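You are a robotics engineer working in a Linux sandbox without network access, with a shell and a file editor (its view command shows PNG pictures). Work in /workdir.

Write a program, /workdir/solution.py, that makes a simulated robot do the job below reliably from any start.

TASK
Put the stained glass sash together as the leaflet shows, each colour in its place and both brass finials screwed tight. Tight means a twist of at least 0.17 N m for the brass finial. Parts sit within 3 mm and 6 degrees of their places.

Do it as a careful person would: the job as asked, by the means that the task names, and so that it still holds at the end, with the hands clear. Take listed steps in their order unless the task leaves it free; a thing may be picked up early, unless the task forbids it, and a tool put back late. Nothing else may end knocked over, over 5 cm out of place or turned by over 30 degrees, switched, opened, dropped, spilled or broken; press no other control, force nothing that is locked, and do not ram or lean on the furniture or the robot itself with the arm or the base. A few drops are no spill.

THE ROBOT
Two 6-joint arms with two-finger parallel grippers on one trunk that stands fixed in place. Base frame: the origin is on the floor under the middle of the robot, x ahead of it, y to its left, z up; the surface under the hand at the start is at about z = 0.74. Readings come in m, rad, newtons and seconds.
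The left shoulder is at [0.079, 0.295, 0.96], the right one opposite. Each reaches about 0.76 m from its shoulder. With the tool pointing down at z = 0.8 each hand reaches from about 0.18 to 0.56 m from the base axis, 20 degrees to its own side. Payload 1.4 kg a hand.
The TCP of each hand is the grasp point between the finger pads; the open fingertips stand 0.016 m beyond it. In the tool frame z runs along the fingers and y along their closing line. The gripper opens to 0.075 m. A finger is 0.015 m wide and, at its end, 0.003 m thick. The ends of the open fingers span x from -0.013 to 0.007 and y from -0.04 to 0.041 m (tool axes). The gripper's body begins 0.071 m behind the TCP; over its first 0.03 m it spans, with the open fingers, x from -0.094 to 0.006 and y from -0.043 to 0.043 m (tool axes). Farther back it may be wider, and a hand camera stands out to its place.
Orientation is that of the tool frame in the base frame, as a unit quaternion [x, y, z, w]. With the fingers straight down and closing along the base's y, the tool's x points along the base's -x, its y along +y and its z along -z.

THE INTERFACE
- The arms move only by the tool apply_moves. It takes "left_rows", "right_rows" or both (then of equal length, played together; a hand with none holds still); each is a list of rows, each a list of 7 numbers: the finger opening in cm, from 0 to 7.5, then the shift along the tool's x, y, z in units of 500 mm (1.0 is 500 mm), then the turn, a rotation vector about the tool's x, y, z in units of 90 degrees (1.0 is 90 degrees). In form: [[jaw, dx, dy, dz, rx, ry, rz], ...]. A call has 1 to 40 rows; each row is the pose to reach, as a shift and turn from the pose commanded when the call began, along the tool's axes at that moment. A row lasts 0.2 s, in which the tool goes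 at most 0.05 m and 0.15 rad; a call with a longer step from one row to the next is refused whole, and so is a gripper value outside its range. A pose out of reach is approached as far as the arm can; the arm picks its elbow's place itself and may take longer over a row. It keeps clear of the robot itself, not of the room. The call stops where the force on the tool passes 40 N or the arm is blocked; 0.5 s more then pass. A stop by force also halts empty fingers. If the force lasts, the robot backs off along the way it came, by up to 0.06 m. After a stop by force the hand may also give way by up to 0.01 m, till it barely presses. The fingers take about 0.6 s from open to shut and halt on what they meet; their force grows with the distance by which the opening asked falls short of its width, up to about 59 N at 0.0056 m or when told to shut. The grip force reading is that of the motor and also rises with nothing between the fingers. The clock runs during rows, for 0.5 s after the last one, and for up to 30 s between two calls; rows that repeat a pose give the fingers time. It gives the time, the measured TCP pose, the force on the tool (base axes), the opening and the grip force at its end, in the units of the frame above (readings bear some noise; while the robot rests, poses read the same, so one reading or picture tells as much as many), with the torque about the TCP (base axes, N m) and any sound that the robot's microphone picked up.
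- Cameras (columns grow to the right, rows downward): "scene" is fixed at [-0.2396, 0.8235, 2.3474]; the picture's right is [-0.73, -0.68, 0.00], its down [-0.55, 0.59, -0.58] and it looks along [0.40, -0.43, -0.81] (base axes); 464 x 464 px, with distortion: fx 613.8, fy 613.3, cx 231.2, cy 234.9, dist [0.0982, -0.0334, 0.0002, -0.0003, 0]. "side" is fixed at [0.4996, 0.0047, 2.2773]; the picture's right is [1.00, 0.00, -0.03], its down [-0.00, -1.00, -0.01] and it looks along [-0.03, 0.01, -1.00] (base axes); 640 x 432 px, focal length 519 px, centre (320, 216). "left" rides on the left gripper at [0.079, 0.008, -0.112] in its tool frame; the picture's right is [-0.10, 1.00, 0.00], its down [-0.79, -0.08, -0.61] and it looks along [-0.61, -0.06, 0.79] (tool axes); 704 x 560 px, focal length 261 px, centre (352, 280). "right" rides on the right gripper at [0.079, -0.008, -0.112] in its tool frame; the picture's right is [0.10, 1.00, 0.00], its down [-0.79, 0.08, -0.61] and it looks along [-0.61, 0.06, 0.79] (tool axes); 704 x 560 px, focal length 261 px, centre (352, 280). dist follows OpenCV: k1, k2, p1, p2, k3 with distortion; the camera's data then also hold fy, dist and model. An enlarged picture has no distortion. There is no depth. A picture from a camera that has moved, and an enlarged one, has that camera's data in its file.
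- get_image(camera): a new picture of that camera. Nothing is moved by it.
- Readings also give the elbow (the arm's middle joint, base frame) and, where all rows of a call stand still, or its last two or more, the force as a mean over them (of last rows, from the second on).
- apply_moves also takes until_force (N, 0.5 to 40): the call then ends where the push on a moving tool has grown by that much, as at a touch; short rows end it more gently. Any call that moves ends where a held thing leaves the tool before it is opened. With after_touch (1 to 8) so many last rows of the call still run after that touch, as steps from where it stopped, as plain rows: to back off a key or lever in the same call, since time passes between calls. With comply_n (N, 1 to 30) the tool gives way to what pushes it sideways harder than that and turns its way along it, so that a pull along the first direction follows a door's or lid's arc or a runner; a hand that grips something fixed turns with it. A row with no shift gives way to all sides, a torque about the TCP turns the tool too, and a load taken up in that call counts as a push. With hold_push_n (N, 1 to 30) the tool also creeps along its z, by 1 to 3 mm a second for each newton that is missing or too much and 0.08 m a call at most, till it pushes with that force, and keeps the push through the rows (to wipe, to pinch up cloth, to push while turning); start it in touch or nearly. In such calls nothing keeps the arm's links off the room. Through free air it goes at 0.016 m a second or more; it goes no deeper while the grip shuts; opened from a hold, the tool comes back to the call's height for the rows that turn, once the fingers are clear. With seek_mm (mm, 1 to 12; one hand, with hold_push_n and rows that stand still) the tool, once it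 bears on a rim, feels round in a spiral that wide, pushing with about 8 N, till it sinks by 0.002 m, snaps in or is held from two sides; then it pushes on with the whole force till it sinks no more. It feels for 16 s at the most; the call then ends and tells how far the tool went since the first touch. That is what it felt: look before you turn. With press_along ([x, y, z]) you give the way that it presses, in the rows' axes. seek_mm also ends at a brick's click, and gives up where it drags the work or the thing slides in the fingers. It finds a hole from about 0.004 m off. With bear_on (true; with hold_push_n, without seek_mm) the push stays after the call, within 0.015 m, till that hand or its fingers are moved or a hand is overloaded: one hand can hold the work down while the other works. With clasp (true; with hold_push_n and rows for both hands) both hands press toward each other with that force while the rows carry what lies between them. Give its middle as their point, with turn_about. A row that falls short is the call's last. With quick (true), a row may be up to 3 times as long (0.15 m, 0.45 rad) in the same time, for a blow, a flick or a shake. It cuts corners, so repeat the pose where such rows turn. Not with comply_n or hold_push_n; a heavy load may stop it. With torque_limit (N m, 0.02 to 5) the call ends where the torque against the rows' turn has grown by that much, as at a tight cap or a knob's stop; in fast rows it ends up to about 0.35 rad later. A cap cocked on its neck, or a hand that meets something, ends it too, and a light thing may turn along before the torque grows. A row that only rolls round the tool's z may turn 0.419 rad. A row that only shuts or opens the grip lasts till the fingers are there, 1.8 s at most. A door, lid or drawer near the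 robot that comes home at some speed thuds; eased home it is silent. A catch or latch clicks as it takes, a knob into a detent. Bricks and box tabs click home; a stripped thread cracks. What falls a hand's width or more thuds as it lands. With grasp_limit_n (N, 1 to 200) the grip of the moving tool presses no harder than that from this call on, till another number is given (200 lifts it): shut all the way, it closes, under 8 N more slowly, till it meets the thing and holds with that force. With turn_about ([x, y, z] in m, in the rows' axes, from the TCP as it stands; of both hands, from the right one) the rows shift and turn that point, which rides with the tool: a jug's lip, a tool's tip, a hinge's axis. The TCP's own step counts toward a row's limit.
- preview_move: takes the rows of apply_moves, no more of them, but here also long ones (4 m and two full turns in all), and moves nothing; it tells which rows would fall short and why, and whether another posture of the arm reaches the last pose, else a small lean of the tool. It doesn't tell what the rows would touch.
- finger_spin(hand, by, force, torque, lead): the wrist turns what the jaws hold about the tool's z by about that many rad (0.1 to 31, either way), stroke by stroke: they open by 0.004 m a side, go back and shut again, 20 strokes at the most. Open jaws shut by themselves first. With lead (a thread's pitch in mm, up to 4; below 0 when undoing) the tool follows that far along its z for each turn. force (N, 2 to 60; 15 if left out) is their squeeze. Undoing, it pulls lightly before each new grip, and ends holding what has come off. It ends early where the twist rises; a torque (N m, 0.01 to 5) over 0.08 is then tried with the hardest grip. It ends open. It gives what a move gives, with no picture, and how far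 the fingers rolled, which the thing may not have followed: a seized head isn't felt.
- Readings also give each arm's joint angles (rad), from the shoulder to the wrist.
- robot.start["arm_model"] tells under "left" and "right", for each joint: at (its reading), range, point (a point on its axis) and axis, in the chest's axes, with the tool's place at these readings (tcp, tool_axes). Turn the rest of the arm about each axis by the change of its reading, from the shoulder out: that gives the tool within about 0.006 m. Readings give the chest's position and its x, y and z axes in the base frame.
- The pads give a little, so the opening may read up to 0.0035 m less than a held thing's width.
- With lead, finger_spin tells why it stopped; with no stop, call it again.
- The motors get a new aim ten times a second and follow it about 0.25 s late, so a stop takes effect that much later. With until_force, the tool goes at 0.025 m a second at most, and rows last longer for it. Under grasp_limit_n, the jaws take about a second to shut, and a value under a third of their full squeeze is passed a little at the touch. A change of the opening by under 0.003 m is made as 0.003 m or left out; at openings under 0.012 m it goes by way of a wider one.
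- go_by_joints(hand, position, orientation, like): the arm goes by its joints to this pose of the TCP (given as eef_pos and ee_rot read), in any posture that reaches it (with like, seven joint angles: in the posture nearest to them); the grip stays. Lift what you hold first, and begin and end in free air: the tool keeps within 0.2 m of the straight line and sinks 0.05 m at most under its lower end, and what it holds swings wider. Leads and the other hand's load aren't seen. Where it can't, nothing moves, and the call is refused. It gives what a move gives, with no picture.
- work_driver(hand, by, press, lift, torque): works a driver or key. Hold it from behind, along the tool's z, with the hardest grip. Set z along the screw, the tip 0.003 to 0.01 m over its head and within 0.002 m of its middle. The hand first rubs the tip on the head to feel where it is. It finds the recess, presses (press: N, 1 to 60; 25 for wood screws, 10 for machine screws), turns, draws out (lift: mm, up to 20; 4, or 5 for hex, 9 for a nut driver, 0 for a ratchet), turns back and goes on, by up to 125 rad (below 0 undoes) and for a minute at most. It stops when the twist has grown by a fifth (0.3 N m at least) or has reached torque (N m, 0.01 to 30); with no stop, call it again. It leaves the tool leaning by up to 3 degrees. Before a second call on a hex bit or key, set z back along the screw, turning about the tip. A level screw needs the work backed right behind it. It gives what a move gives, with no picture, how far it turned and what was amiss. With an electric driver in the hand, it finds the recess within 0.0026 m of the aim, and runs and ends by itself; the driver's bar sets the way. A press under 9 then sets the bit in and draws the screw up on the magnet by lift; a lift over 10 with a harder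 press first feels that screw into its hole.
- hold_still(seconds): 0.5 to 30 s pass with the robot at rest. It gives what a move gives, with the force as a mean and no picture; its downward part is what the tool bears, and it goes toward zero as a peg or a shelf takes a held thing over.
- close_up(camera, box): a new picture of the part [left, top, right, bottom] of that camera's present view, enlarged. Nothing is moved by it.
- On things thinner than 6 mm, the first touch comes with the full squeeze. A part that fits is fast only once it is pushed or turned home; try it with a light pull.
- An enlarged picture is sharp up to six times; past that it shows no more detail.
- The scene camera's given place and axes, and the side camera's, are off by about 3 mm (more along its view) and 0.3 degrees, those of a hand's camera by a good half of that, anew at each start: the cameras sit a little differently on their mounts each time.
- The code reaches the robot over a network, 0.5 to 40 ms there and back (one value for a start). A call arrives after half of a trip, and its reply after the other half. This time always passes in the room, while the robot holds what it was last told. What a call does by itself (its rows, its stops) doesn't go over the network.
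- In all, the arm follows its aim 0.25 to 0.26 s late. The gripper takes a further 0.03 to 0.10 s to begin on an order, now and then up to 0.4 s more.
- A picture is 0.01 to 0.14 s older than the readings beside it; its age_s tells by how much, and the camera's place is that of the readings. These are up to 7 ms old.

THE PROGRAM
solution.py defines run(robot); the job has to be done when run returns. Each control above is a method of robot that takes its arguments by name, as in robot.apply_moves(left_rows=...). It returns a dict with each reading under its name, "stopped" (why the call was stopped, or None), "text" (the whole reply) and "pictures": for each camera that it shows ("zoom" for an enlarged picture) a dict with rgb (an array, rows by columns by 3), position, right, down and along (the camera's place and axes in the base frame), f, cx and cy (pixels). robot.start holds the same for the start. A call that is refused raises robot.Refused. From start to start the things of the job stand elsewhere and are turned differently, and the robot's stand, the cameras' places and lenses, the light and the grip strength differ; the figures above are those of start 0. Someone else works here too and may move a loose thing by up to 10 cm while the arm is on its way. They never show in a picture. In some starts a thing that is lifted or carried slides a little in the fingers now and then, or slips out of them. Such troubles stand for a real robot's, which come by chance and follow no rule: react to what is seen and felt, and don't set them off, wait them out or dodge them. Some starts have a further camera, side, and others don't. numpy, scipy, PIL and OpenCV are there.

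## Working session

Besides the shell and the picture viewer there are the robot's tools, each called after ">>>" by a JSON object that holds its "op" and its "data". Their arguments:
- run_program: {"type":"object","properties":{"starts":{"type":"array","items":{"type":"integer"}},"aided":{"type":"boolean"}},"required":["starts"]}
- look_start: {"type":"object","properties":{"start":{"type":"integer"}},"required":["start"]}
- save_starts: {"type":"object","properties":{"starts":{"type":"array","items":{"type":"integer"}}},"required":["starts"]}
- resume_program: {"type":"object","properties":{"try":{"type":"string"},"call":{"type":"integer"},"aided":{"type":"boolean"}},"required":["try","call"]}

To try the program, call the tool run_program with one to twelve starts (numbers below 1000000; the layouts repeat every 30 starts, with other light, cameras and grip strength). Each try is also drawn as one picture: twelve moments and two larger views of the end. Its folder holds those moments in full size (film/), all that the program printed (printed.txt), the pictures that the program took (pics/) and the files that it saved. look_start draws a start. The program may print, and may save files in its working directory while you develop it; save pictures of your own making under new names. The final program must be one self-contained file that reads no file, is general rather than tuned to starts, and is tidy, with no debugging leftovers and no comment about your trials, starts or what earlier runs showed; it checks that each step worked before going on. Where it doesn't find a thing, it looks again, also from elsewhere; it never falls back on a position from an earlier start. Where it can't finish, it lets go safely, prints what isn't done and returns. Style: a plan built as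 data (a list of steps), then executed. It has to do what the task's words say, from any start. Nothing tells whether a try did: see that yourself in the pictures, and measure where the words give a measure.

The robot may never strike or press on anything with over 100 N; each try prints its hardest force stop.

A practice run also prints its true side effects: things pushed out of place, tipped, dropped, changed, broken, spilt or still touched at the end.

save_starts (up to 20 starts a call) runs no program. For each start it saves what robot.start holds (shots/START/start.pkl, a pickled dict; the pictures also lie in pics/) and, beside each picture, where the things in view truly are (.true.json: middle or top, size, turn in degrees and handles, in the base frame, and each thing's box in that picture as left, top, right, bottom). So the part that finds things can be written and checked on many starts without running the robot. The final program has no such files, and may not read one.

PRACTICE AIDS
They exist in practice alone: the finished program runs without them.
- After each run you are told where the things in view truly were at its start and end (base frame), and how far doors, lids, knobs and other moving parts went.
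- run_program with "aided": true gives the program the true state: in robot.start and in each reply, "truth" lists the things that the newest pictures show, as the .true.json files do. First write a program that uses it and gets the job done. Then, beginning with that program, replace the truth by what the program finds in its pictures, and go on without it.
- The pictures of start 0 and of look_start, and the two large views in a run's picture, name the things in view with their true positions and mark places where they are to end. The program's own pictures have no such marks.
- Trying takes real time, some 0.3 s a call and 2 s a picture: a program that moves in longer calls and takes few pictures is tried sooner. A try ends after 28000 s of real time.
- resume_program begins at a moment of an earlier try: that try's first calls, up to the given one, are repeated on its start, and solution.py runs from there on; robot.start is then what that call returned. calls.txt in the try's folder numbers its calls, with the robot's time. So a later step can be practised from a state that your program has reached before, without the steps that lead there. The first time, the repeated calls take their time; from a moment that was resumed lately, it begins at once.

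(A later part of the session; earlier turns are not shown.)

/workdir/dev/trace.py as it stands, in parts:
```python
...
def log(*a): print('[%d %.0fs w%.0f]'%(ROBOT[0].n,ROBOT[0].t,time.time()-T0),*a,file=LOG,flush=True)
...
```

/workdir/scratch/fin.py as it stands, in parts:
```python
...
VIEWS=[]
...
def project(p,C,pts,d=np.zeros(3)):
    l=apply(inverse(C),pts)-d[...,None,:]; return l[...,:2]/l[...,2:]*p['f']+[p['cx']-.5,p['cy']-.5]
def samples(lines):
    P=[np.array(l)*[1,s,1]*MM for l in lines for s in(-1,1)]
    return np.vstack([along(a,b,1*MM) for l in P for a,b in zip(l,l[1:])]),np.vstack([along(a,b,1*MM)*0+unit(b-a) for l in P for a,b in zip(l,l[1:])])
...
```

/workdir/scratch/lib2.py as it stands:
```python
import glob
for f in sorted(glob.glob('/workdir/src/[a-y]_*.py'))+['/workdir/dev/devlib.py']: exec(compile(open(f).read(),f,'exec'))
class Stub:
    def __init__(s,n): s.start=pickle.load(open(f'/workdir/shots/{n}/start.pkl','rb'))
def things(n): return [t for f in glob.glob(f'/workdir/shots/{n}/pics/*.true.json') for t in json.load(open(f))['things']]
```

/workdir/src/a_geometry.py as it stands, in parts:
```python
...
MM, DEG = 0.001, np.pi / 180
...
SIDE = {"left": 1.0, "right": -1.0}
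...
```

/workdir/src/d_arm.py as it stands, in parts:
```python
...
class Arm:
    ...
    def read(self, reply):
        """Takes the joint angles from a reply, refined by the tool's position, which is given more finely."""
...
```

```bash
cd /workdir; cat src/i_plan.py | head -250
```

```text
# ---------------------------------------------------------------------------------------------------------------------
# The steps of the leaflet. A part's seat lies at x along the frame and z above the table. The other numbers are heights
# over the seat: at 'entry' the part first meets the frame, at 'inside' it can't catch on anything any more, and from
# 'fall' on it may be let go, where the wedge-shaped fingers can't follow it down between the uprights. All in mm.
# A finial's seat is the start of its thread.

Step = namedtuple("Step", "kind x z entry inside fall")
RAIL_SURFACE, THREAD = STILE_TOP + 20, 5.8
STEPS = [
    *[Step("upright", x, 9, 17, 9, 0) for x in (-MORTISE_X, MORTISE_X)],
    *[Step(colour + " pane", x, 26, 137, 129, 48) for colour, x in (("blue", BAY_X), ("red", 0), ("blue", -BAY_X))],
    *[Step("cross bar", x, 86.7, 76.3, 68, 30) for x in (-BAY_X, 0, BAY_X)],
    *[Step(colour + " pane", x, 97.4, 65.6, 58, 0) for colour, x in (("yellow", BAY_X), ("green", 0), ("yellow", -BAY_X))],
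    Step("head rail", 0, STILE_TOP, 32, 3.5, 0),
    *[Step("finial", x, RAIL_SURFACE + THREAD, 6.2, 2.7, 0) for x in (-STUD_X, STUD_X)],
]
SHELVING = Step("any part", 0, 0, 16, 7, 0)


def seat_of(step, height=0.0):
    return shift([step.x * MM, 0, step.z * MM + height])


def twists_of(kind):
    """The turns about the upright axis that leave a part as it is."""
    return turn(Z, np.arange(0, 360, 15 if kind == "finial" else 180) * DEG)


# ---------------------------------------------------------------------------------------------------------------------
# Planning, on tables of poses: which hand takes a part and how, and what has to be moved first to bring it in reach.

Carry = namedtuple("Carry", "body arm grasp goal cost holder", defaults=[None])
Placed = namedtuple("Placed", "shape name")
LEAST_GAPS = np.array([2.5, 2.5, 1, -0.5]) * MM
LEVEL_LOADS, FIXTURES = ("frame", "rack"), ("rack", "block", "leaflet")
ON_ITS_SIDE = shift(38 * MM * Z) @ turn(Z, [0, 0, np.pi, np.pi]) @ turn(Y, 2 * [np.pi / 2, -np.pi / 2]) @ shift(-32 * MM * Z)
SHELVES = {"upright": "block", **{name + " pane": "rack" for name in GLASS}}


def on_its_side(part, T):
    return SHELVES.get(part.kind) == "rack" and abs(T[2, 0]) > 0.9


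def ways_to_raise(part, T):
    """The grasps for a fallen part and its stances in a slot. A pane can be pinched off the table only by its long edges,
    and so comes to stand on a short one; from there it can be turned by a corner."""
    if part.kind == "upright":
        return GRASPS["lying upright"], twists_of(part.kind)
    return (GRASPS["lying pane"], ON_ITS_SIDE) if abs(T[2, 1]) > 0.8 else (GRASPS["standing pane"], twists_of(part.kind))


def slides(body, grasp):
    """Whether a load is slid over the table, as the grasp couldn't hold it level."""
    return grasp.widths < (0.025 if body.kind in LEVEL_LOADS else 1 * MM)


def stays_level(body, grasp):
    return body.kind in LEVEL_LOADS or slides(body, grasp)


def arrives(move, site):
    return np.allclose(move.goal[:3, 3], site[:3, 3])


def ways_to_lay(kind, T):
    """The rests in which a part may be set down, the better first. A bar on its side can be turned far enough to fall flat."""
    rest = rest_of(kind, T)
    if kind == "finial" and rest[2, 2] < -0.1:
        return [FINIAL_LYING, rest]
    if kind in ("cross bar", "head rail") and abs(rest[2, 2]) < 0.5:
        return [*turn(X, np.array([15, 42]) * DEG * rest[2, 1]), rest]
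    return [rest]


def lift_of(body):
    return 0.024 if isinstance(body.carrier, Body) else 0.008


def riders(standing, body):
    """A body and what it carries, as far as the plan hasn't taken that off."""
    return [b for b, T in standing.items() if b is body or isinstance(b, Body) and b.rides_on(body)
            and np.allclose(inverse(standing[body]) @ T, inverse(body.pose()) @ b.pose(), atol=0.01)]


def moved(standing, body, T):
    """The poses after a body has been put at T, along with what it carries."""
    return {**standing, **{b: T @ inverse(standing[body]) @ standing[b] for b in riders(standing, body)}}


def without(standing, *bodies):
    gone = [b for body in bodies for b in riders(standing, body)]
    return {b: T for b, T in standing.items() if b not in gone}


def swept(body, start, goal):
    """The room that a body needs to slide from one pose to another."""
    return {Placed(body.shape, (body, k)): T for k, T in enumerate(between(start, goal, 5))}


def elbow_room(body, T):
    """The room that a hand needs round a small part."""
    spot = shift([*apply(T, [body.shape.centre])[0, :2], TABLE_Z])
    return {Placed(SHAPES["rack"], (body, k)): spot @ turn(Z, k * np.pi / 2) for k in (0, 1)}


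def is_near(body, standing, others, distance):
    return gaps(apply(standing[body], body.shape.skin)[None], 0, others)[0] < distance


def built_before(step):
    """The frame and the parts that are in it when a step begins, in the frame's axes."""
    return {Placed(SHAPES["frame"], None): np.eye(4), **{Placed(SHAPES[s.kind], s): seat_of(s) for s in STEPS[:STEPS.index(step)]}}


def lowest_heights(step, grasps, opening):
    """For each grasp (in the seat's axes), how near to the seat the hand can bring the part; infinite if not near enough."""
    heights = np.r_[np.arange(0, step.fall + 1, 2), np.linspace(step.fall + 8, step.entry + 20, 3)] * MM
    built, hand = built_before(step), hand_balls(opening)
    free = np.ones(len(grasps), bool)
    lowest = np.full(len(grasps), np.inf)
    for height in heights[::-1]:
        free[free] = gaps(apply(seat_of(step, height) @ grasps[free], hand[:, :3]), hand[:, 3], built) > 1.5 * MM
        lowest[free & (height <= step.fall * MM)] = height
    return lowest


def stroke_angles(arm, seat):
    """The longest clockwise run of angles, 200 degrees at the most, at which a hand can hold a finial on its stud."""
    angles = np.arange(360, -360, -5) * DEG
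    q = arm.solve(seat @ shift([[-THREAD * MM * Z], [0.03 * Z]]) @ turn(Z, angles) @ FINIAL_GRASP)
    able = np.flatnonzero(np.isfinite(posture_costs(q)).all(axis=0))
    run = max(np.split(able, np.flatnonzero(np.diff(able) > 1) + 1), key=len)
    spare = max(0, len(run) - 41) // 2
    return angles[run[spare:len(run) - spare]]


class Planner:
    """Its variety is raised after a failure, so that other ways get their turn; its least gap is lowered where it finds no way."""

    def __init__(self, scene, frame):
        self.scene, self.frame, self.falls, self.seats, self.site = scene, frame, {}, {}, np.eye(4)
        self.random, self.variety, self.least_gap = np.random.default_rng(0), 0.0, LEAST_GAPS[0]

    def reach_costs(self, arm, T, grasps, standing, lift, costs, enough):
        """Adds to each grasp's cost that of taking or leaving a body at T, and of lifting it from there. The cheapest grasps are
        checked till enough of them are found free; the cost of all others is infinite."""
        tools, checked = T @ grasps.poses, np.full(len(costs), np.inf)
        able = np.flatnonzero(np.isfinite(costs) & (tools[:, 2, 2] < -0.3))
        out = way_out(tools[able])
        q = arm.solve(shift(np.array([0 * out, 0.02 * out, 0.045 * out, 0 * out + lift * Z])) @ tools[able])
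        costs = costs[able] + posture_costs(q).max(axis=0)
        order = np.argsort(costs)[:np.isfinite(costs).sum()]
        for k in np.split(order, range(enough, len(order), 30)):
            for postures in (q[:1], q[1:]):
                if len(k):
                    openings = np.tile(grasps.openings[able[k]], len(postures))
                    gap = hand_gaps(arm, postures[:, k].reshape(-1, 6), openings, standing, 2 * MM).reshape(-1, len(k)).min(axis=0)
                    costs[k] += 150 * np.maximum(0, 6 * MM - gap)
                    k = k[gap > self.least_gap]
            checked[able[k]] = costs[k]
            if np.isfinite(checked).sum() >= enough:
                break
        return checked

    def taking_costs(self, arm, body, grasps, standing, costs, enough):
        costs = costs + self.random.uniform(0, self.variety, len(costs))
        return self.reach_costs(arm, standing[body], grasps, standing, lift_of(body), costs, enough)

    def seat_costs(self, arm, step, site):
        """The cost of each twist and grasp of the part for setting it into the frame at that site."""
        grasps = GRASPS[step.kind]
        poses, square = twists_of(step.kind)[:, None] @ grasps.poses, ~grasps.rough
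        if step not in self.falls:
            self.falls[step] = np.full(poses.shape[:2], np.inf)
            falls = lowest_heights(step, poses[:, square].reshape(-1, 4, 4), grasps.widths[square].max() + 4 * MM)
            self.falls[step][:, square] = falls.reshape(len(poses), -1)
        if not np.array_equal(site, self.site):
            self.site, self.seats = site, {}
        if (arm, step) not in self.seats:
            liking = {"upright": 8 * grasps.points[:, 2], "finial": grasps.poses[:, 2, 2] + 1}
            costs = grasps.costs + liking.get(step.kind, 0) + 80 * self.falls[step]
            able = np.isfinite(costs)
            heights = np.array([self.falls[step][able], np.full(able.sum(), (step.entry + 22) * MM)])
            q = arm.solve(site @ shift(heights[..., None] * Z) @ seat_of(step) @ poses[able], margin=1.3)
            costs[able] += posture_costs(q).max(axis=0) + 0.1 * np.nan_to_num(np.abs(q[0, :, 4] - np.pi / 2))
            self.seats[arm, step] = costs
        return self.seats[arm, step]

    def fitting(self, step, part, standing):
        """The best way to take a part and set it into the frame, or None."""
        site, grasps, twists, ways = standing[self.frame], GRASPS[part.kind], twists_of(part.kind), []
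        for arm in self.scene.arms:
            costs = self.seat_costs(arm, step, site)
            least = costs.min(axis=0)
            costs = costs + self.taking_costs(arm, part, grasps, standing, least, 4) - np.where(np.isfinite(least), least, 0)
            twist, k = np.unravel_index(np.argsort(costs, axis=None)[:min(16, np.isfinite(costs).sum())], costs.shape)
            if len(k):
                q = arm.solve(site @ seat_of(step, step.entry * MM) @ twists[twist] @ grasps.poses[k], margin=0)
                free = hand_gaps(arm, q, grasps.widths[k], without(standing, part)) > 0
                ways += [Carry(part, arm, chosen(grasps, j), seat_of(step) @ twists[i], costs[i, j], self.frame)
                         for i, j in zip(twist[free], k[free])]
        return min(ways, key=lambda way: way.cost, default=None)

    def level_path(self, arm, body, grasp, standing, goal):
        """Poses along which a heavy body can be carried level to the goal, or None."""
        start, others = standing[body], without(standing, body)
        load, step, share = load_points(self.scene, body), as_twist(inverse(start) @ goal), np.linspace(0, 1, 25)
        leads = (1, 2, 0.5) if abs(step[5]) > 0.3 else (1,)
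        for height, lead in itertools.product((0.001,) if slides(body, grasp) else (0.008, 0.045, 0.07, 0.1), leads):
            poses = shift(height * Z) @ start @ shift(np.outer(share, step[:3])) @ turn(Z, share ** lead * step[5])
            q = arm.solve(poses @ grasp.poses)
            if np.isnan(q).any() or np.abs(np.diff(q, axis=0)).max() > 0.5:
                continue
            room = np.minimum(gaps(apply(poses, load), 0, others), hand_gaps(arm, q, grasp.widths, others, 0.02))
            if np.all(room > np.minimum(0.012, np.minimum(room[0] + 0.03 * share, room[-1] + 0.03 * share[::-1]) - 3 * MM)):
                return poses
        return None

    def carrying(self, body, standing, goals, worth=lambda goal: 0, grasps=None, enough=1):
        """The best way to carry a body to one of the first few goals that will do; worth(goal) is the cost of leaving it there."""
        grasps, takes, found = grasps or GRASPS[body.kind], [], []
        for arm in self.scene.arms:
            costs = self.taking_costs(arm, body, grasps, standing, grasps.costs, 40)
            able = np.flatnonzero(np.isfinite(costs))
            if len(able) and len(goals):
                q = arm.solve(goals[:, None] @ grasps.poses[able[::1 + len(able) * len(goals) // 8000]])
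                takes.append((arm, costs, np.isfinite(posture_costs(q)).any(axis=1)))
        for k in np.flatnonzero(np.any([reach for _, _, reach in takes] or [[False]], axis=0))[:50]:
            after, ways = moved(standing, body, goals[k]), []
            for arm, costs, reach in takes:
                total = self.reach_costs(arm, goals[k], grasps, after, 0.02, costs, 6) if reach[k] else []
                ways += [Carry(body, arm, chosen(grasps, j), goals[k], total[j]) for j in np.flatnonzero(np.isfinite(total))]
            further = worth(goals[k]) if ways else np.inf
            for way in sorted(ways, key=lambda way: way.cost)[:8] if np.isfinite(further) else []:
                if not stays_level(body, way.grasp) or self.level_path(way.arm, body, way.grasp, standing, way.goal) is not None:
                    found.append(way._replace(cost=way.cost + further))
                    break
            if len(found) >= enough:
                break
        return min(found, key=lambda way: way.cost, default=None)

    def free_places(self, body, rest, worlds):
        spots = grid(np.arange(0.24, 0.62, 0.02), np.arange(-0.56, 0.57, 0.02), [TABLE_Z - apply(rest, body.shape.skin)[:, 2].min()])
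        return self.handy(body, (shift(spots) @ turn(Z, self.random.uniform(0, 2 * np.pi, (4, len(spots))))).reshape(-1, 4, 4) @ rest, worlds)

    def handy(self, body, goals, worlds):
        """Those poses on the table that keep clear of everything in each of these worlds; the handier ones first."""
        points = apply(goals, body.shape.skin[::1 + len(body.shape.skin) // 30])
```

```bash
cd /workdir; cat src/i_plan.py | tail -n +251
```

```text
        points[..., 2] = TABLE_Z + 4 * MM
        room = np.min([gaps(points, 0.02, without(world, body)) + 0.02 for world in worlds], axis=0)
        reach = np.min([np.abs(np.linalg.norm(goals[:, :2, 3] - arm_base(hand)[:2], axis=1) - 0.37) for hand in SIDE], axis=0)
        costs = 4 * reach - 20 * room + np.abs(goals[:, 1, 3]) + self.random.uniform(0, 0.4, len(goals))
        usable = np.flatnonzero((room > 0.022) & (self.scene.inside_table(points).min(axis=1) > 0.03))
        return goals[usable[np.argsort(costs[usable])]]

    def errand(self, step, part, now, later, reserved):
        """A move, to be made now, that brings a part nearer to being fitted when the table looks as it will later."""
        def fitted_from(goal):
            way = self.fitting(step, part, {**later, part: goal})
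            return way.cost if way else np.inf

        def taken_from(goal):
            return min(self.taking_costs(arm, part, grasps, {**now, part: goal}, square_costs, 2).min() for arm in fitters)

        grasps = GRASPS[part.kind]
        square_costs = np.where(grasps.rough, np.inf, grasps.costs)
        fitters = [arm for arm in self.scene.arms if np.isfinite(self.seat_costs(arm, step, later[self.frame])).any()]
        for worlds, worth in (([now, {**later, **reserved}], fitted_from), ([now], taken_from)):
            for rest in ways_to_lay(part.kind, now[part]):
                goals = self.free_places(part, rest, worlds)
                near = [np.linalg.norm(goals[:, :2, 3] - arm_base(arm.hand)[:2], axis=1) < 0.53 for arm in fitters]
                move = self.carrying(part, now, goals[np.any(near, axis=0)], lambda goal: worth(at_rest(part.kind, goal)), enough=3)
                if move:
                    return move
        return None

    def shelving(self, step, part, standing):
        """The best way to stand a fallen part in a free slot from which it can be fitted, or first turned; or None."""
        (grasps, stances), ways = ways_to_raise(part, standing[part]), []
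        slots = [(holder, slot) for holder in self.scene.all(SHELVES[part.kind]) for _, slot in CONTENTS[holder.kind]
                 if gaps(apply(standing[holder] @ slot, [[0, 0, 0.03]])[None], 0, without(standing, part))[0] > 0]
        for arm in self.scene.arms:
            costs = self.taking_costs(arm, part, grasps, standing, grasps.costs, 60)
            for (holder, slot), stance in itertools.product(slots, stances) if np.isfinite(costs).any() else []:
                after = {**standing, part: standing[holder] @ slot @ stance}
                total = self.reach_costs(arm, after[part], grasps, after, 0.04, costs, 1)
                if np.isfinite(total).any():
                    ways.append((Carry(part, arm, chosen(grasps, total.argmin()), slot @ stance, total.min(), holder), after))
        return next((way for way, after in sorted(ways, key=lambda pair: pair[0].cost)
                     if self.fitting(step, part, after) or on_its_side(part, after[part]) and self.shelving(step, part, after)), None)

    def raising(self, step, part, now):
        """A move for a pane or an upright that has fallen: it is stood in a slot, or it or its block is first put where that can be done."""
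        def putting(body, rest, grasps):
            def shelved_from(goal):
                way = self.shelving(step, part, {**now, body: goal})
                return way.cost if way else np.inf

            return self.carrying(body, now, self.free_places(body, rest, [now]), shelved_from, grasps)

        rest = rest_of(part.kind, now[part])
        blocks = [block for block in self.scene.all("block") if part.kind == "upright" and len(riders(now, block)) == 1]
        return (self.shelving(step, part, now) or putting(part, rest, ways_to_raise(part, rest)[0])
                or next((putting(block, np.eye(4), None) for block in blocks), None))

    def dragging(self, part, now):
        """A way to drag a part that no hand can take to where one can."""
        def taken_from(T):
            return min(self.taking_costs(arm, part, grasps, {**now, part: T}, grasps.costs, 2).min() for arm in self.scene.arms)

        grasps = ways_to_raise(part, now[part])[0] if part.kind in SHELVES else GRASPS[part.kind]
        if part.kind == "finial" or np.isfinite(taken_from(now[part])):
            return None
        goals = self.handy(part, shift(grid(*[np.arange(-0.075, 0.08, 0.015)] * 2, [0])) @ now[part], [now])
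        return self.carrying(part, now, goals, lambda goal: taken_from(at_rest(part.kind, goal)),
                             presses(part.kind, rest_of(part.kind, now[part])), enough=3)

    def station(self, rack, jobs, standing):
        """The nearest place for a rack from which its panes can be fitted with ease, or else the first few of them."""
        nearer, aside, yaw = grid(np.arange(0, 0.22, 0.01), np.arange(-0.09, 0.091, 0.015), (-0.25, 0, 0.25)).T
        order = np.argsort(np.hypot(nearer, 1.3 * aside) + 0.1 * np.abs(yaw))
        goals = (shift(np.column_stack([-nearer, aside, 0 * yaw])) @ standing[rack] @ turn(Z, yaw))[order]
        points, start, others = apply(goals, rack.shape.skin[::4]), apply(standing[rack], rack.shape.skin[::4]), without(standing, rack)
        on_the_way = np.min([gaps(start + share * (points - start), 0, others) for share in (0.25, 0.5, 0.75)], axis=0)
        goals = goals[(gaps(points, 0, others) > 0.015) & (on_the_way > 0.012) & (self.scene.inside_table(points).min(axis=1) > 0.02)]
        easy = []
        for step, pane in jobs:
            able = {arm: np.isfinite(self.seat_costs(arm, step, standing[self.frame])).any(axis=0) for arm in self.scene.arms}
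            easy.append(np.any([(posture_costs(arm.solve(goals[:, None] @ pane.relative() @ GRASPS[pane.kind].poses[k][::1 + k.sum() // 20]))
                                 < 0.1).any(axis=1) for arm, k in able.items()], axis=0))
        for count in range(len(jobs), 0, -1):
            for goal in goals[np.all(easy[:count], axis=0)][:60:2]:
                if all(self.fitting(step, pane, moved(standing, rack, goal)) for step, pane in jobs[:count]):
                    return goal
        return None

    def sliding(self, rack, standing, goals):
        """A way to slide a rack to one of the goals; where its cleats are out of reach, to draw it nearer by the top of a pane."""
        hooks, T = GRASPS["hooked pane"], standing[rack]
        hooks = chosen(hooks, gaps(apply(T, hooks.points)[:, None], 0, standing) < 0)
        nearer = T @ shift(np.outer((0.07, 0.055, 0.04), -np.sign(T[0, 1]) * Y))
        nearer = nearer[gaps(apply(nearer, rack.shape.skin), 0, without(standing, rack)) > 0.01]
        far = goals[0, 0, 3] < T[0, 3] - 0.04
        return self.carrying(rack, standing, goals) or far and self.carrying(rack, standing, nearer, grasps=hooks)

    def jobs(self, steps, standing):
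        """Gives each step its part: of a kind, the farther left a part stands, the farther left its seat."""
        parts = {}
        for kind in {step.kind for step in steps}:
            loose = sorted((body for body in self.scene.all(kind) if body.carrier is not self.frame), key=lambda b: standing[b][1, 3])
            parts.update(zip(sorted((step for step in steps if step.kind == kind), key=lambda step: step.x), loose))
        return [(step, parts[step]) for step in steps]

    def heavy_move(self, body, goal, now):
        """A way to bring a rack or the frame to its goal, or part of the way where no one grasp will do."""
        def clear(goals):
            return goals[gaps(apply(goals, body.shape.skin), 0, without(now, body)) > 8 * MM]

        if not len(clear(goal[None])):
            return None
        if body is not self.frame:
            return self.sliding(body, now, goal[None])
        goals = goal @ twists_of("frame")[:1 + (len(riders(now, body)) == 1)]
        way = min(map(as_twist, inverse(now[body]) @ goals), key=lambda twist: abs(twist[5]))
        stages = now[body] @ [as_pose(way * np.repeat(shares, 3)) for shares in grid((0.7, 0.5, 0.3), (0.5, 0, 1))]
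        return self.carrying(body, now, goals, enough=2) or np.linalg.norm(way[:3]) > 0.15 and self.carrying(body, now, clear(stages))

    def spare_blocks(self, standing):
        """The block isn't needed any more once both uprights are in the frame."""
        def is_in(upright):
            return np.allclose((inverse(standing[self.frame]) @ standing[upright])[1:3, 3], [0, STEPS[0].z * MM], atol=0.01)

        return self.scene.all("block") if all(map(is_in, self.scene.all("upright"))) else []

    def targets(self, site, jobs, now):
        """Where the frame and the racks have to go, as far as they aren't there, and the room to be kept free for that."""
        targets, reserved, bare = {}, {}, without(now, *[part for _, part in jobs if not part.carrier])
        if not np.allclose(site, now[self.frame]):
            targets[self.frame] = reserved[Placed(self.frame.shape, (self.frame, None))] = site
            way = self.heavy_move(self.frame, site, bare)
            if way and (slides(self.frame, way.grasp) or not arrives(way, site)):
                reserved.update(swept(self.frame, now[self.frame], way.goal))
        bare = moved(bare, self.frame, site)
        for rack in self.scene.all("rack"):
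            panes = [(step, pane) for step, pane in jobs if pane.carrier is rack and not on_its_side(pane, now[pane])]
            if all(self.fitting(step, pane, without(bare, *self.scene.all("block"))) for step, pane in panes):
                continue
            goal = self.station(rack, panes, bare)
            if self.spare_blocks(now) and (goal is None or not self.heavy_move(rack, goal, bare)):
                goal = self.station(rack, panes, without(bare, *self.spare_blocks(now)))
            if goal is not None:
                targets[rack] = goal
                reserved.update(swept(rack, now[rack], goal))
        return targets, reserved

    def next_move(self, site, jobs, now, targets, reserved, given_up):
        """The light things are moved first, while the middle of the table is free. One that can't be taken is given up
        till its neighbours have made room, and dragged if that doesn't help."""
        later = now
        for body, goal in targets.items():
            later = moved(later, body, goal)
        for block in self.spare_blocks(now):
            if is_near(block, now, reserved, 0.012):
                return self.carrying(block, now, self.free_places(block, np.eye(4), [now, {**later, **reserved}]))
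        for step, part in jobs:
            loose = part not in given_up and (not part.carrier or on_its_side(part, now[part]))
            if loose and (is_near(part, now, reserved, 0.014) or not self.fitting(step, part, later)):
                move = self.raising(step, part, now) if part.kind in SHELVES else self.errand(step, part, now, later, reserved)
                if not move:
                    given_up.add(part)
                    reserved.update(elbow_room(part, now[part]))
                return move or self.next_move(site, jobs, now, targets, reserved, given_up) or self.dragging(part, now)
            later = {**later, part: site @ seat_of(step)}
        return next(filter(None, (self.heavy_move(body, goal, now) for body, goal in reversed(targets.items()))), None)

    def preparation(self, site, jobs, now):
        """The moves that make room and bring the parts in reach and the frame to the site, and the table after them."""
        (targets, reserved), moves, given_up = self.targets(site, jobs, now), [], set()
        while len(moves) < 16 and (move := self.next_move(site, jobs, now, targets, reserved, given_up)):
            moves.append(move)
            goal = now[move.holder] @ move.goal if move.holder else at_rest(move.body.kind, move.goal)
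            now = moved(now, move.body, site if arrives(move, site) and move.body is self.frame else goal)
            if move.body is self.frame and not arrives(move, site):
                targets, reserved = self.targets(site, jobs, now)
            elif move.body.kind != "rack" or not move.grasp.rough:
                targets.pop(move.body, None)
                reserved = {key: T for key, T in reserved.items() if key.name[0] is not move.body}
            given_up = {part for _, part in jobs if sum(other.body is part for other in moves) > 2}
        return moves, now

    def rehearse(self, site, jobs, now):
        """The moves to be made now for a site, and how many steps stay in doubt even if more is moved when their turn comes."""
        (moves, now), doubtful = self.preparation(site, jobs, now), 0
        if not np.allclose(site, now[self.frame]):
            return moves, len(jobs)
        for number, (step, part) in enumerate(jobs):
            if not self.fitting(step, part, now):
                now = self.preparation(site, jobs[number:], now)[1] if number else now
                doubtful += 0.01 if self.fitting(step, part, now) else 1
            now = {**now, part: site @ seat_of(step)}
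        return moves, doubtful

    def sites(self, standing):
        """Places for the frame, the most promising first."""
        x, y, yaw = grid(np.arange(0.33, 0.455, 0.01), np.arange(-0.1, 0.101, 0.0125), np.arange(70, 111, 10) * DEG).T
        sites = shift(np.column_stack([x, y, 0 * x + TABLE_Z])) @ turn(Z, yaw)
        points = apply(sites, self.frame.shape.skin[self.frame.shape.skin[:, 2] < 0.01][::2])
        costs = 12 * np.abs(x - 0.37) + 6 * np.abs(y) + 1.5 * np.abs(yaw - np.pi / 2)
        costs[self.scene.inside_table(points).min(axis=1) < 0.02] = np.inf
        for body, T in without(standing, self.frame).items():
            if body.carrier is None:
                room = gaps(points, 0.02, {body: T}) + 0.02
                costs += np.where(room < 0.012, np.inf, 30 * (0.05 - room)) if body.kind in FIXTURES else 0.4 * (room < 0.012) + 0.3 * (room < 0.035)
        tried = np.zeros((0, 3))
        for k in np.argsort(costs)[:np.isfinite(costs).sum()]:
            if np.all(np.linalg.norm((tried - [x[k], y[k], yaw[k]]) * [1, 1, 0.12], axis=1) > 0.024):
                tried = np.vstack([tried, [x[k], y[k], yaw[k]]])
                yield sites[k]

    def serves(self, site, steps):
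        """Whether the seats of these steps are in reach with the frame at that site, and the finials can be turned there."""
        arms = self.scene.arms
        return (all(any(len(stroke_angles(arm, site @ seat_of(step))) > 15 for arm in arms) for step in STEPS[-2:])
                and all(any(np.isfinite(self.seat_costs(arm, step, site)).any() for arm in arms) for step in steps))

    def best_preparation(self, steps, earlier_site):
        """A site for the frame, and the moves that make things ready for these steps there. The frame stays if it can."""
        now, plans, errors = self.scene.poses(), [], shift([[0, 0, 0], [0.005, 0.005, 0], [0.005, -0.005, 0]])
        sites = itertools.chain((site for site in (now[self.frame], earlier_site) if self.serves(site, steps)),
                                (site for site in self.sites(now) if all(self.serves(T, steps) for T in errors @ site)))
        for site in itertools.islice(sites, 8):
            moves, doubtful = self.rehearse(site, self.jobs(steps, now), now)
            plans.append((doubtful, site, moves))
            if doubtful < 1:
                break
        if not plans:
            raise Trouble("there is no room for the frame")
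        return min(plans, key=lambda plan: plan[0])[1:]
```

```bash
cd /workdir; cat scratch/fin.py; cat scratch/tw.py; cat dev/build.sh; cat dev/full.py; cat dev/drop.py
```

```text
import sys; sys.argv=sys.argv[:1]
exec(open('/workdir/scratch/lib2.py').read())
VIEWS=[]
for n in range(30):
    st=Stub(n)
    for h in SIDE:
        p=st.start['pictures'][h]; q=np.delete(st.start[h+'_joint angles'],2)
        C=pose(p['position'],Rotation.from_matrix(np.column_stack([p[k] for k in('right','down','along')])))
        T=pose(st.start[h+'_eef_pos'],Rotation.from_quat(st.start[h+'_ee_rot']))
        VIEWS.append((n,h,p,inverse(T)@C,st.start[h+'_grip_width']))
def project(p,C,pts,d=np.zeros(3)):
    l=apply(inverse(C),pts)-d[...,None,:]; return l[...,:2]/l[...,2:]*p['f']+[p['cx']-.5,p['cy']-.5]
def samples(lines):
    P=[np.array(l)*[1,s,1]*MM for l in lines for s in(-1,1)]
    return np.vstack([along(a,b,1*MM) for l in P for a,b in zip(l,l[1:])]),np.vstack([along(a,b,1*MM)*0+unit(b-a) for l in P for a,b in zip(l,l[1:])])
def best(p,C,lines):
    pts,tan=samples(lines); nor=unit(project(p,C,pts+1e-4*tan)-project(p,C,pts))@[[0,1],[-1,0]]; im=np.log(cv2.GaussianBlur(p['rgb'].astype(np.float32),(0,0),.7)+10); d=np.zeros(3)
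    for step,k in ((1,8),(.25,5)):
        ds=d+grid(*[np.arange(-k,k+1)*step*MM]*3); px=project(p,C,pts,ds)
        a,b=(cv2.remap(im,np.float32(px+s*nor),None,cv2.INTER_LINEAR) for s in(-1,1)); sc=np.sqrt(np.linalg.norm(a-b,axis=2)).mean(axis=1); d=ds[sc.argmax()]
    return d,sc.max()
def average(lines,ds,hand):
    acc=0
    for (n,h,p,C,w),d in zip(VIEWS,ds):
        if h!=hand: continue
        pts=np.array([[-5,y,z] for y in(-38,38) for z in(16,)]+[[-5,0,-5]])*MM; A=cv2.getAffineTransform(np.float32(project(p,C,pts,d)),np.float32((project(p,C,pts)*261/p['f']+(1-261/p['f'])*np.array([351.5,279.5])-[225,195])*6))
        g=np.log(p['rgb'].astype(np.float32)+10); g=np.hypot(*[np.linalg.norm(cv2.Sobel(g,-1,*o),axis=2) for o in((1,0),(0,1))]); acc=acc+cv2.warpAffine(np.sqrt(g),A,(1500,520),flags=cv2.INTER_CUBIC)
        last=p,C
    im=cv2.cvtColor(np.uint8(acc/acc.max()*255),cv2.COLOR_GRAY2RGB); p,C=last
    for q in (project(p,C,samples(lines)[0])*261/p['f']+(1-261/p['f'])*np.array([351.5,279.5])-[225,195])*6: cv2.circle(im,tuple(np.int32(q*8)),12,(255,0,0),-1,cv2.LINE_AA,3)
    return im
if __name__=='__main__':
    print(np.ptp([v[3][:3,3] for v in VIEWS[::2]],axis=0),np.ptp([v[2]['f'] for v in VIEWS]),np.ptp([v[2]['cx'] for v in VIEWS]),np.ptp([v[4] for v in VIEWS]))
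    LINES=[[(-40,37.5,-21),(-19,37.5,0),(-5,37.5,15),(-5,40,15)],[(8,40.5,15),(8,47.5,0)]]
    r=[best(p,C,LINES) for n,h,p,C,w in VIEWS]; ds=np.array([x[0] for x in r]); print(ds.mean(0)/MM,ds.std(0)/MM)
    cv2.imwrite('/tmp/m.png',np.vstack([average(LINES,ds,h) for h in SIDE])[...,::-1])
import glob,re,sys
for f in sorted(glob.glob('/workdir/runs/%s/log.txt'%sys.argv[1])):
    cur=None; out=[]
    for l in open(f):
        if 'TASK' in l or 'END' in l:
            if cur: out.append(cur)
            cur=[] if 'tighten' in l else None
        m=re.search(r'twist (\d+) (\w+) h (\S+) off \[(.*)\]',l)
        if m and cur is not None: cur.append((int(m[1]),m[2]=='True',float(m[3]),*map(float,m[4].split())))
    for c in out: print(f.split('/')[3][1:].replace('_start',':'),' '.join('%s%.1f%s'%('F' if t[0]>30 else 'r',t[2],'!%.0f'%t[6] if t[1] else '') for t in c if t[0]>30 or t[1]))
#!/bin/sh
# usage: build.sh [extra files]  -> solution.py
cd /workdir; if [ $# -eq 0 ]; then cat src/[a-z]_*.py > solution.py; else cat src/[a-z]_*.py dev/devlib.py "$@" > solution.py; fi; python -m py_compile solution.py
RESUME=None; UPTO=99
_print=print; NOTES=[]
def print(*a,**k):
    if k: return _print(*a,**k)
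    log('###',*a); e=sys.exc_info()[1]
    if e is not None:
        tb=traceback.extract_tb(e.__traceback__); log('    at',' > '.join(f.name for f in tb if f.name not in('_','<lambda>','achieve')))
        if not isinstance(e,Trouble): log(traceback.format_exc())
        if not isinstance(e,(Trouble,)) or len(NOTES)>=14 or sum(n.split(':',1)[1]==str(e)[:60] for n in NOTES[-2:])==2-('no hand' in str(e)) and 'no hand' in NOTES[-1]+'no hand'*('no hand' not in str(e)): raise KeyboardInterrupt
        NOTES.append('%d:%s'%(ROBOT[0].n,str(e)[:60])); dump(BUILDER[0],'fail_%04d.pkl'%ROBOT[0].n)
BUILDER=[None]
def run(robot):
    ROBOT[0]=robot=Counted(robot)
    if RESUME: W=load(RESUME); robot.n=int(RESUME[-8:-4])
    else: W=Builder(robot); W.done=0
    BUILDER[0]=W
    try:
        while W.done<min(UPTO,len(PLAN)):
            dump(W,'state_%04d.pkl'%robot.n); log('TASK',W.done,PLAN[W.done].words)
            if not W.achieve(PLAN[W.done]): W.give_up(); break
            W.done+=1
        dump(W,'state_%04d.pkl'%robot.n)
    except (Exception,KeyboardInterrupt) as e: log(traceback.format_exc()); NOTES.append(repr(e.__context__ or e)[:80])
    log('END',W.done,STATS,'cpu',time.process_time()); _print('done',W.done,'of',len(PLAN),'troubles',len(NOTES),NOTES[-1:])
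# test only: lets parts fall on their way, to practise the recovery
NODROP={0.2693:10,0.2946:7}
@wrap(Worker,'insert')
def _(old,s,fitting):
    global UPTO
    if not hasattr(s,'todrop'):
        key=s.robot.start['left_eef_pos'][0]; s.rg=np.random.default_rng(int(abs(s.robot.start['pictures']['left']['position'][0])*1e7)+1)
        s.todrop=[STEPS[i] for i in [(s.rg.integers(2),2+s.rg.integers(3)),(2,3+s.rg.integers(2)),(2+s.rg.integers(3),5)][s.rg.integers(3)]]
        UPTO=3+max(STEPS.index(x) for x in s.todrop)
        if key in NODROP: s.todrop=[]; UPTO=NODROP[key]
    if fitting.step in s.todrop:
        s.todrop.remove(fitting.step); arm=fitting.arm; path=find_path(s.scene,arm,arm.solve(fitting.tool(fitting.entry+.022),margin=.5)); f=s.rg.uniform(.04,.25)
        run=np.cumsum(np.linalg.norm(np.diff(arm.links(np.vstack([arm.q,path]))[:,6,:3,3],axis=0),axis=1))
        arm.follow(path[:1+min(np.sum(run<f),int(.8*len(path)))],TRAVEL_PACE); log('DROP',fitting.part,'after %.2f'%f,fitting.part.centre()*1000); arm.grip(arm.width+.02); raise Stopped('dropped '+fitting.part.kind)
    return old(s,fitting)
```

```bash
cd /workdir; export OMP_NUM_THREADS=1; time python scratch/fin.py | tail -5
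```

```text
[0. 0. 0.] 0.0 0.0 0.00020000000000000573
[-0.03  0.03  2.55] [0.92 6.37 3.33]
real	0m4.723s
user	0m4.760s
sys	0m0.380s
```

View /tmp/m.png

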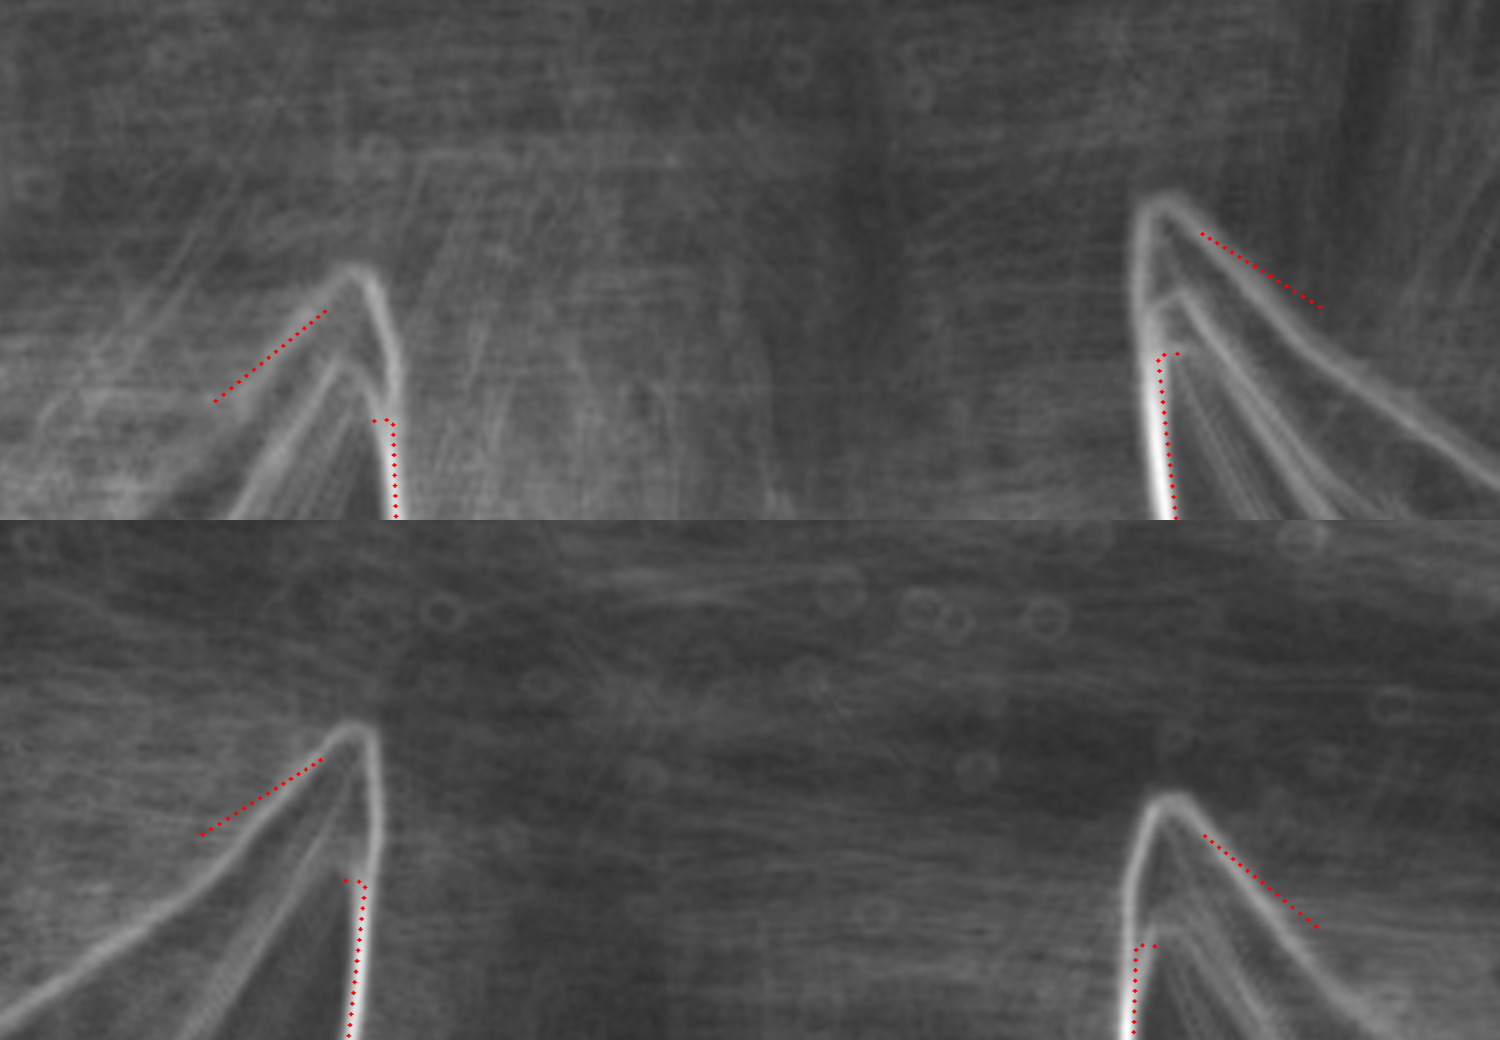

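```bash
cd /workdir; export OMP_NUM_THREADS=1; cat > scratch/fin2.py <<'E'
exec(open('/workdir/scratch/fin.py').read().split("if __name__")[0])
def average(lines,ds,hand):
    acc=0
    for (n,h,p,C,w),d in zip(VIEWS,ds):
        if h!=hand: continue
        pts=np.array([[3,y,z] for y in(-38,38) for z in(16,)]+[[-15,0,0]])*MM; A=cv2.getAffineTransform(np.float32(project(p,C,pts,d)),np.float32((project(p,C,pts)-[225,195])*6))
        g=np.log(p['rgb'].astype(np.float32)+10); g=np.hypot(*[np.linalg.norm(cv2.Sobel(g,-1,*o),axis=2) for o in((1,0),(0,1))]); acc=acc+cv2.warpAffine(np.sqrt(g),A,(1500,620),flags=cv2.INTER_CUBIC)
        last=p,C
    im=cv2.cvtColor(np.uint8(acc/acc.max()*255),cv2.COLOR_GRAY2RGB); p,C=last
    for q in (project(p,C,samples(lines)[0])-[225,195])*6: cv2.circle(im,tuple(np.int32(q*8)),12,(255,0,0),-1,cv2.LINE_AA,3)
    return im
if __name__=='__main__':
    LINES=[[(-40,37.5,-21),(-19,37.5,0),(-5,37.5,16),(7,37.5,16),(7,40.5,16),(7,47.5,0),(7,55,-21)]]
    ds=np.zeros((60,3))
    cv2.imwrite('/tmp/m.png',np.vstack([average(LINES,ds,h) for h in SIDE])[...,::-1])
    n,h,p,C,w=VIEWS[0]; cv2.imwrite('/tmp/m2.png',cv2.resize(p['rgb'][180:400,180:520,::-1],None,fx=4,fy=4,interpolation=cv2.INTER_CUBIC))
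E
python scratch/fin2.py | tail -5
```

```text
(no output)
```

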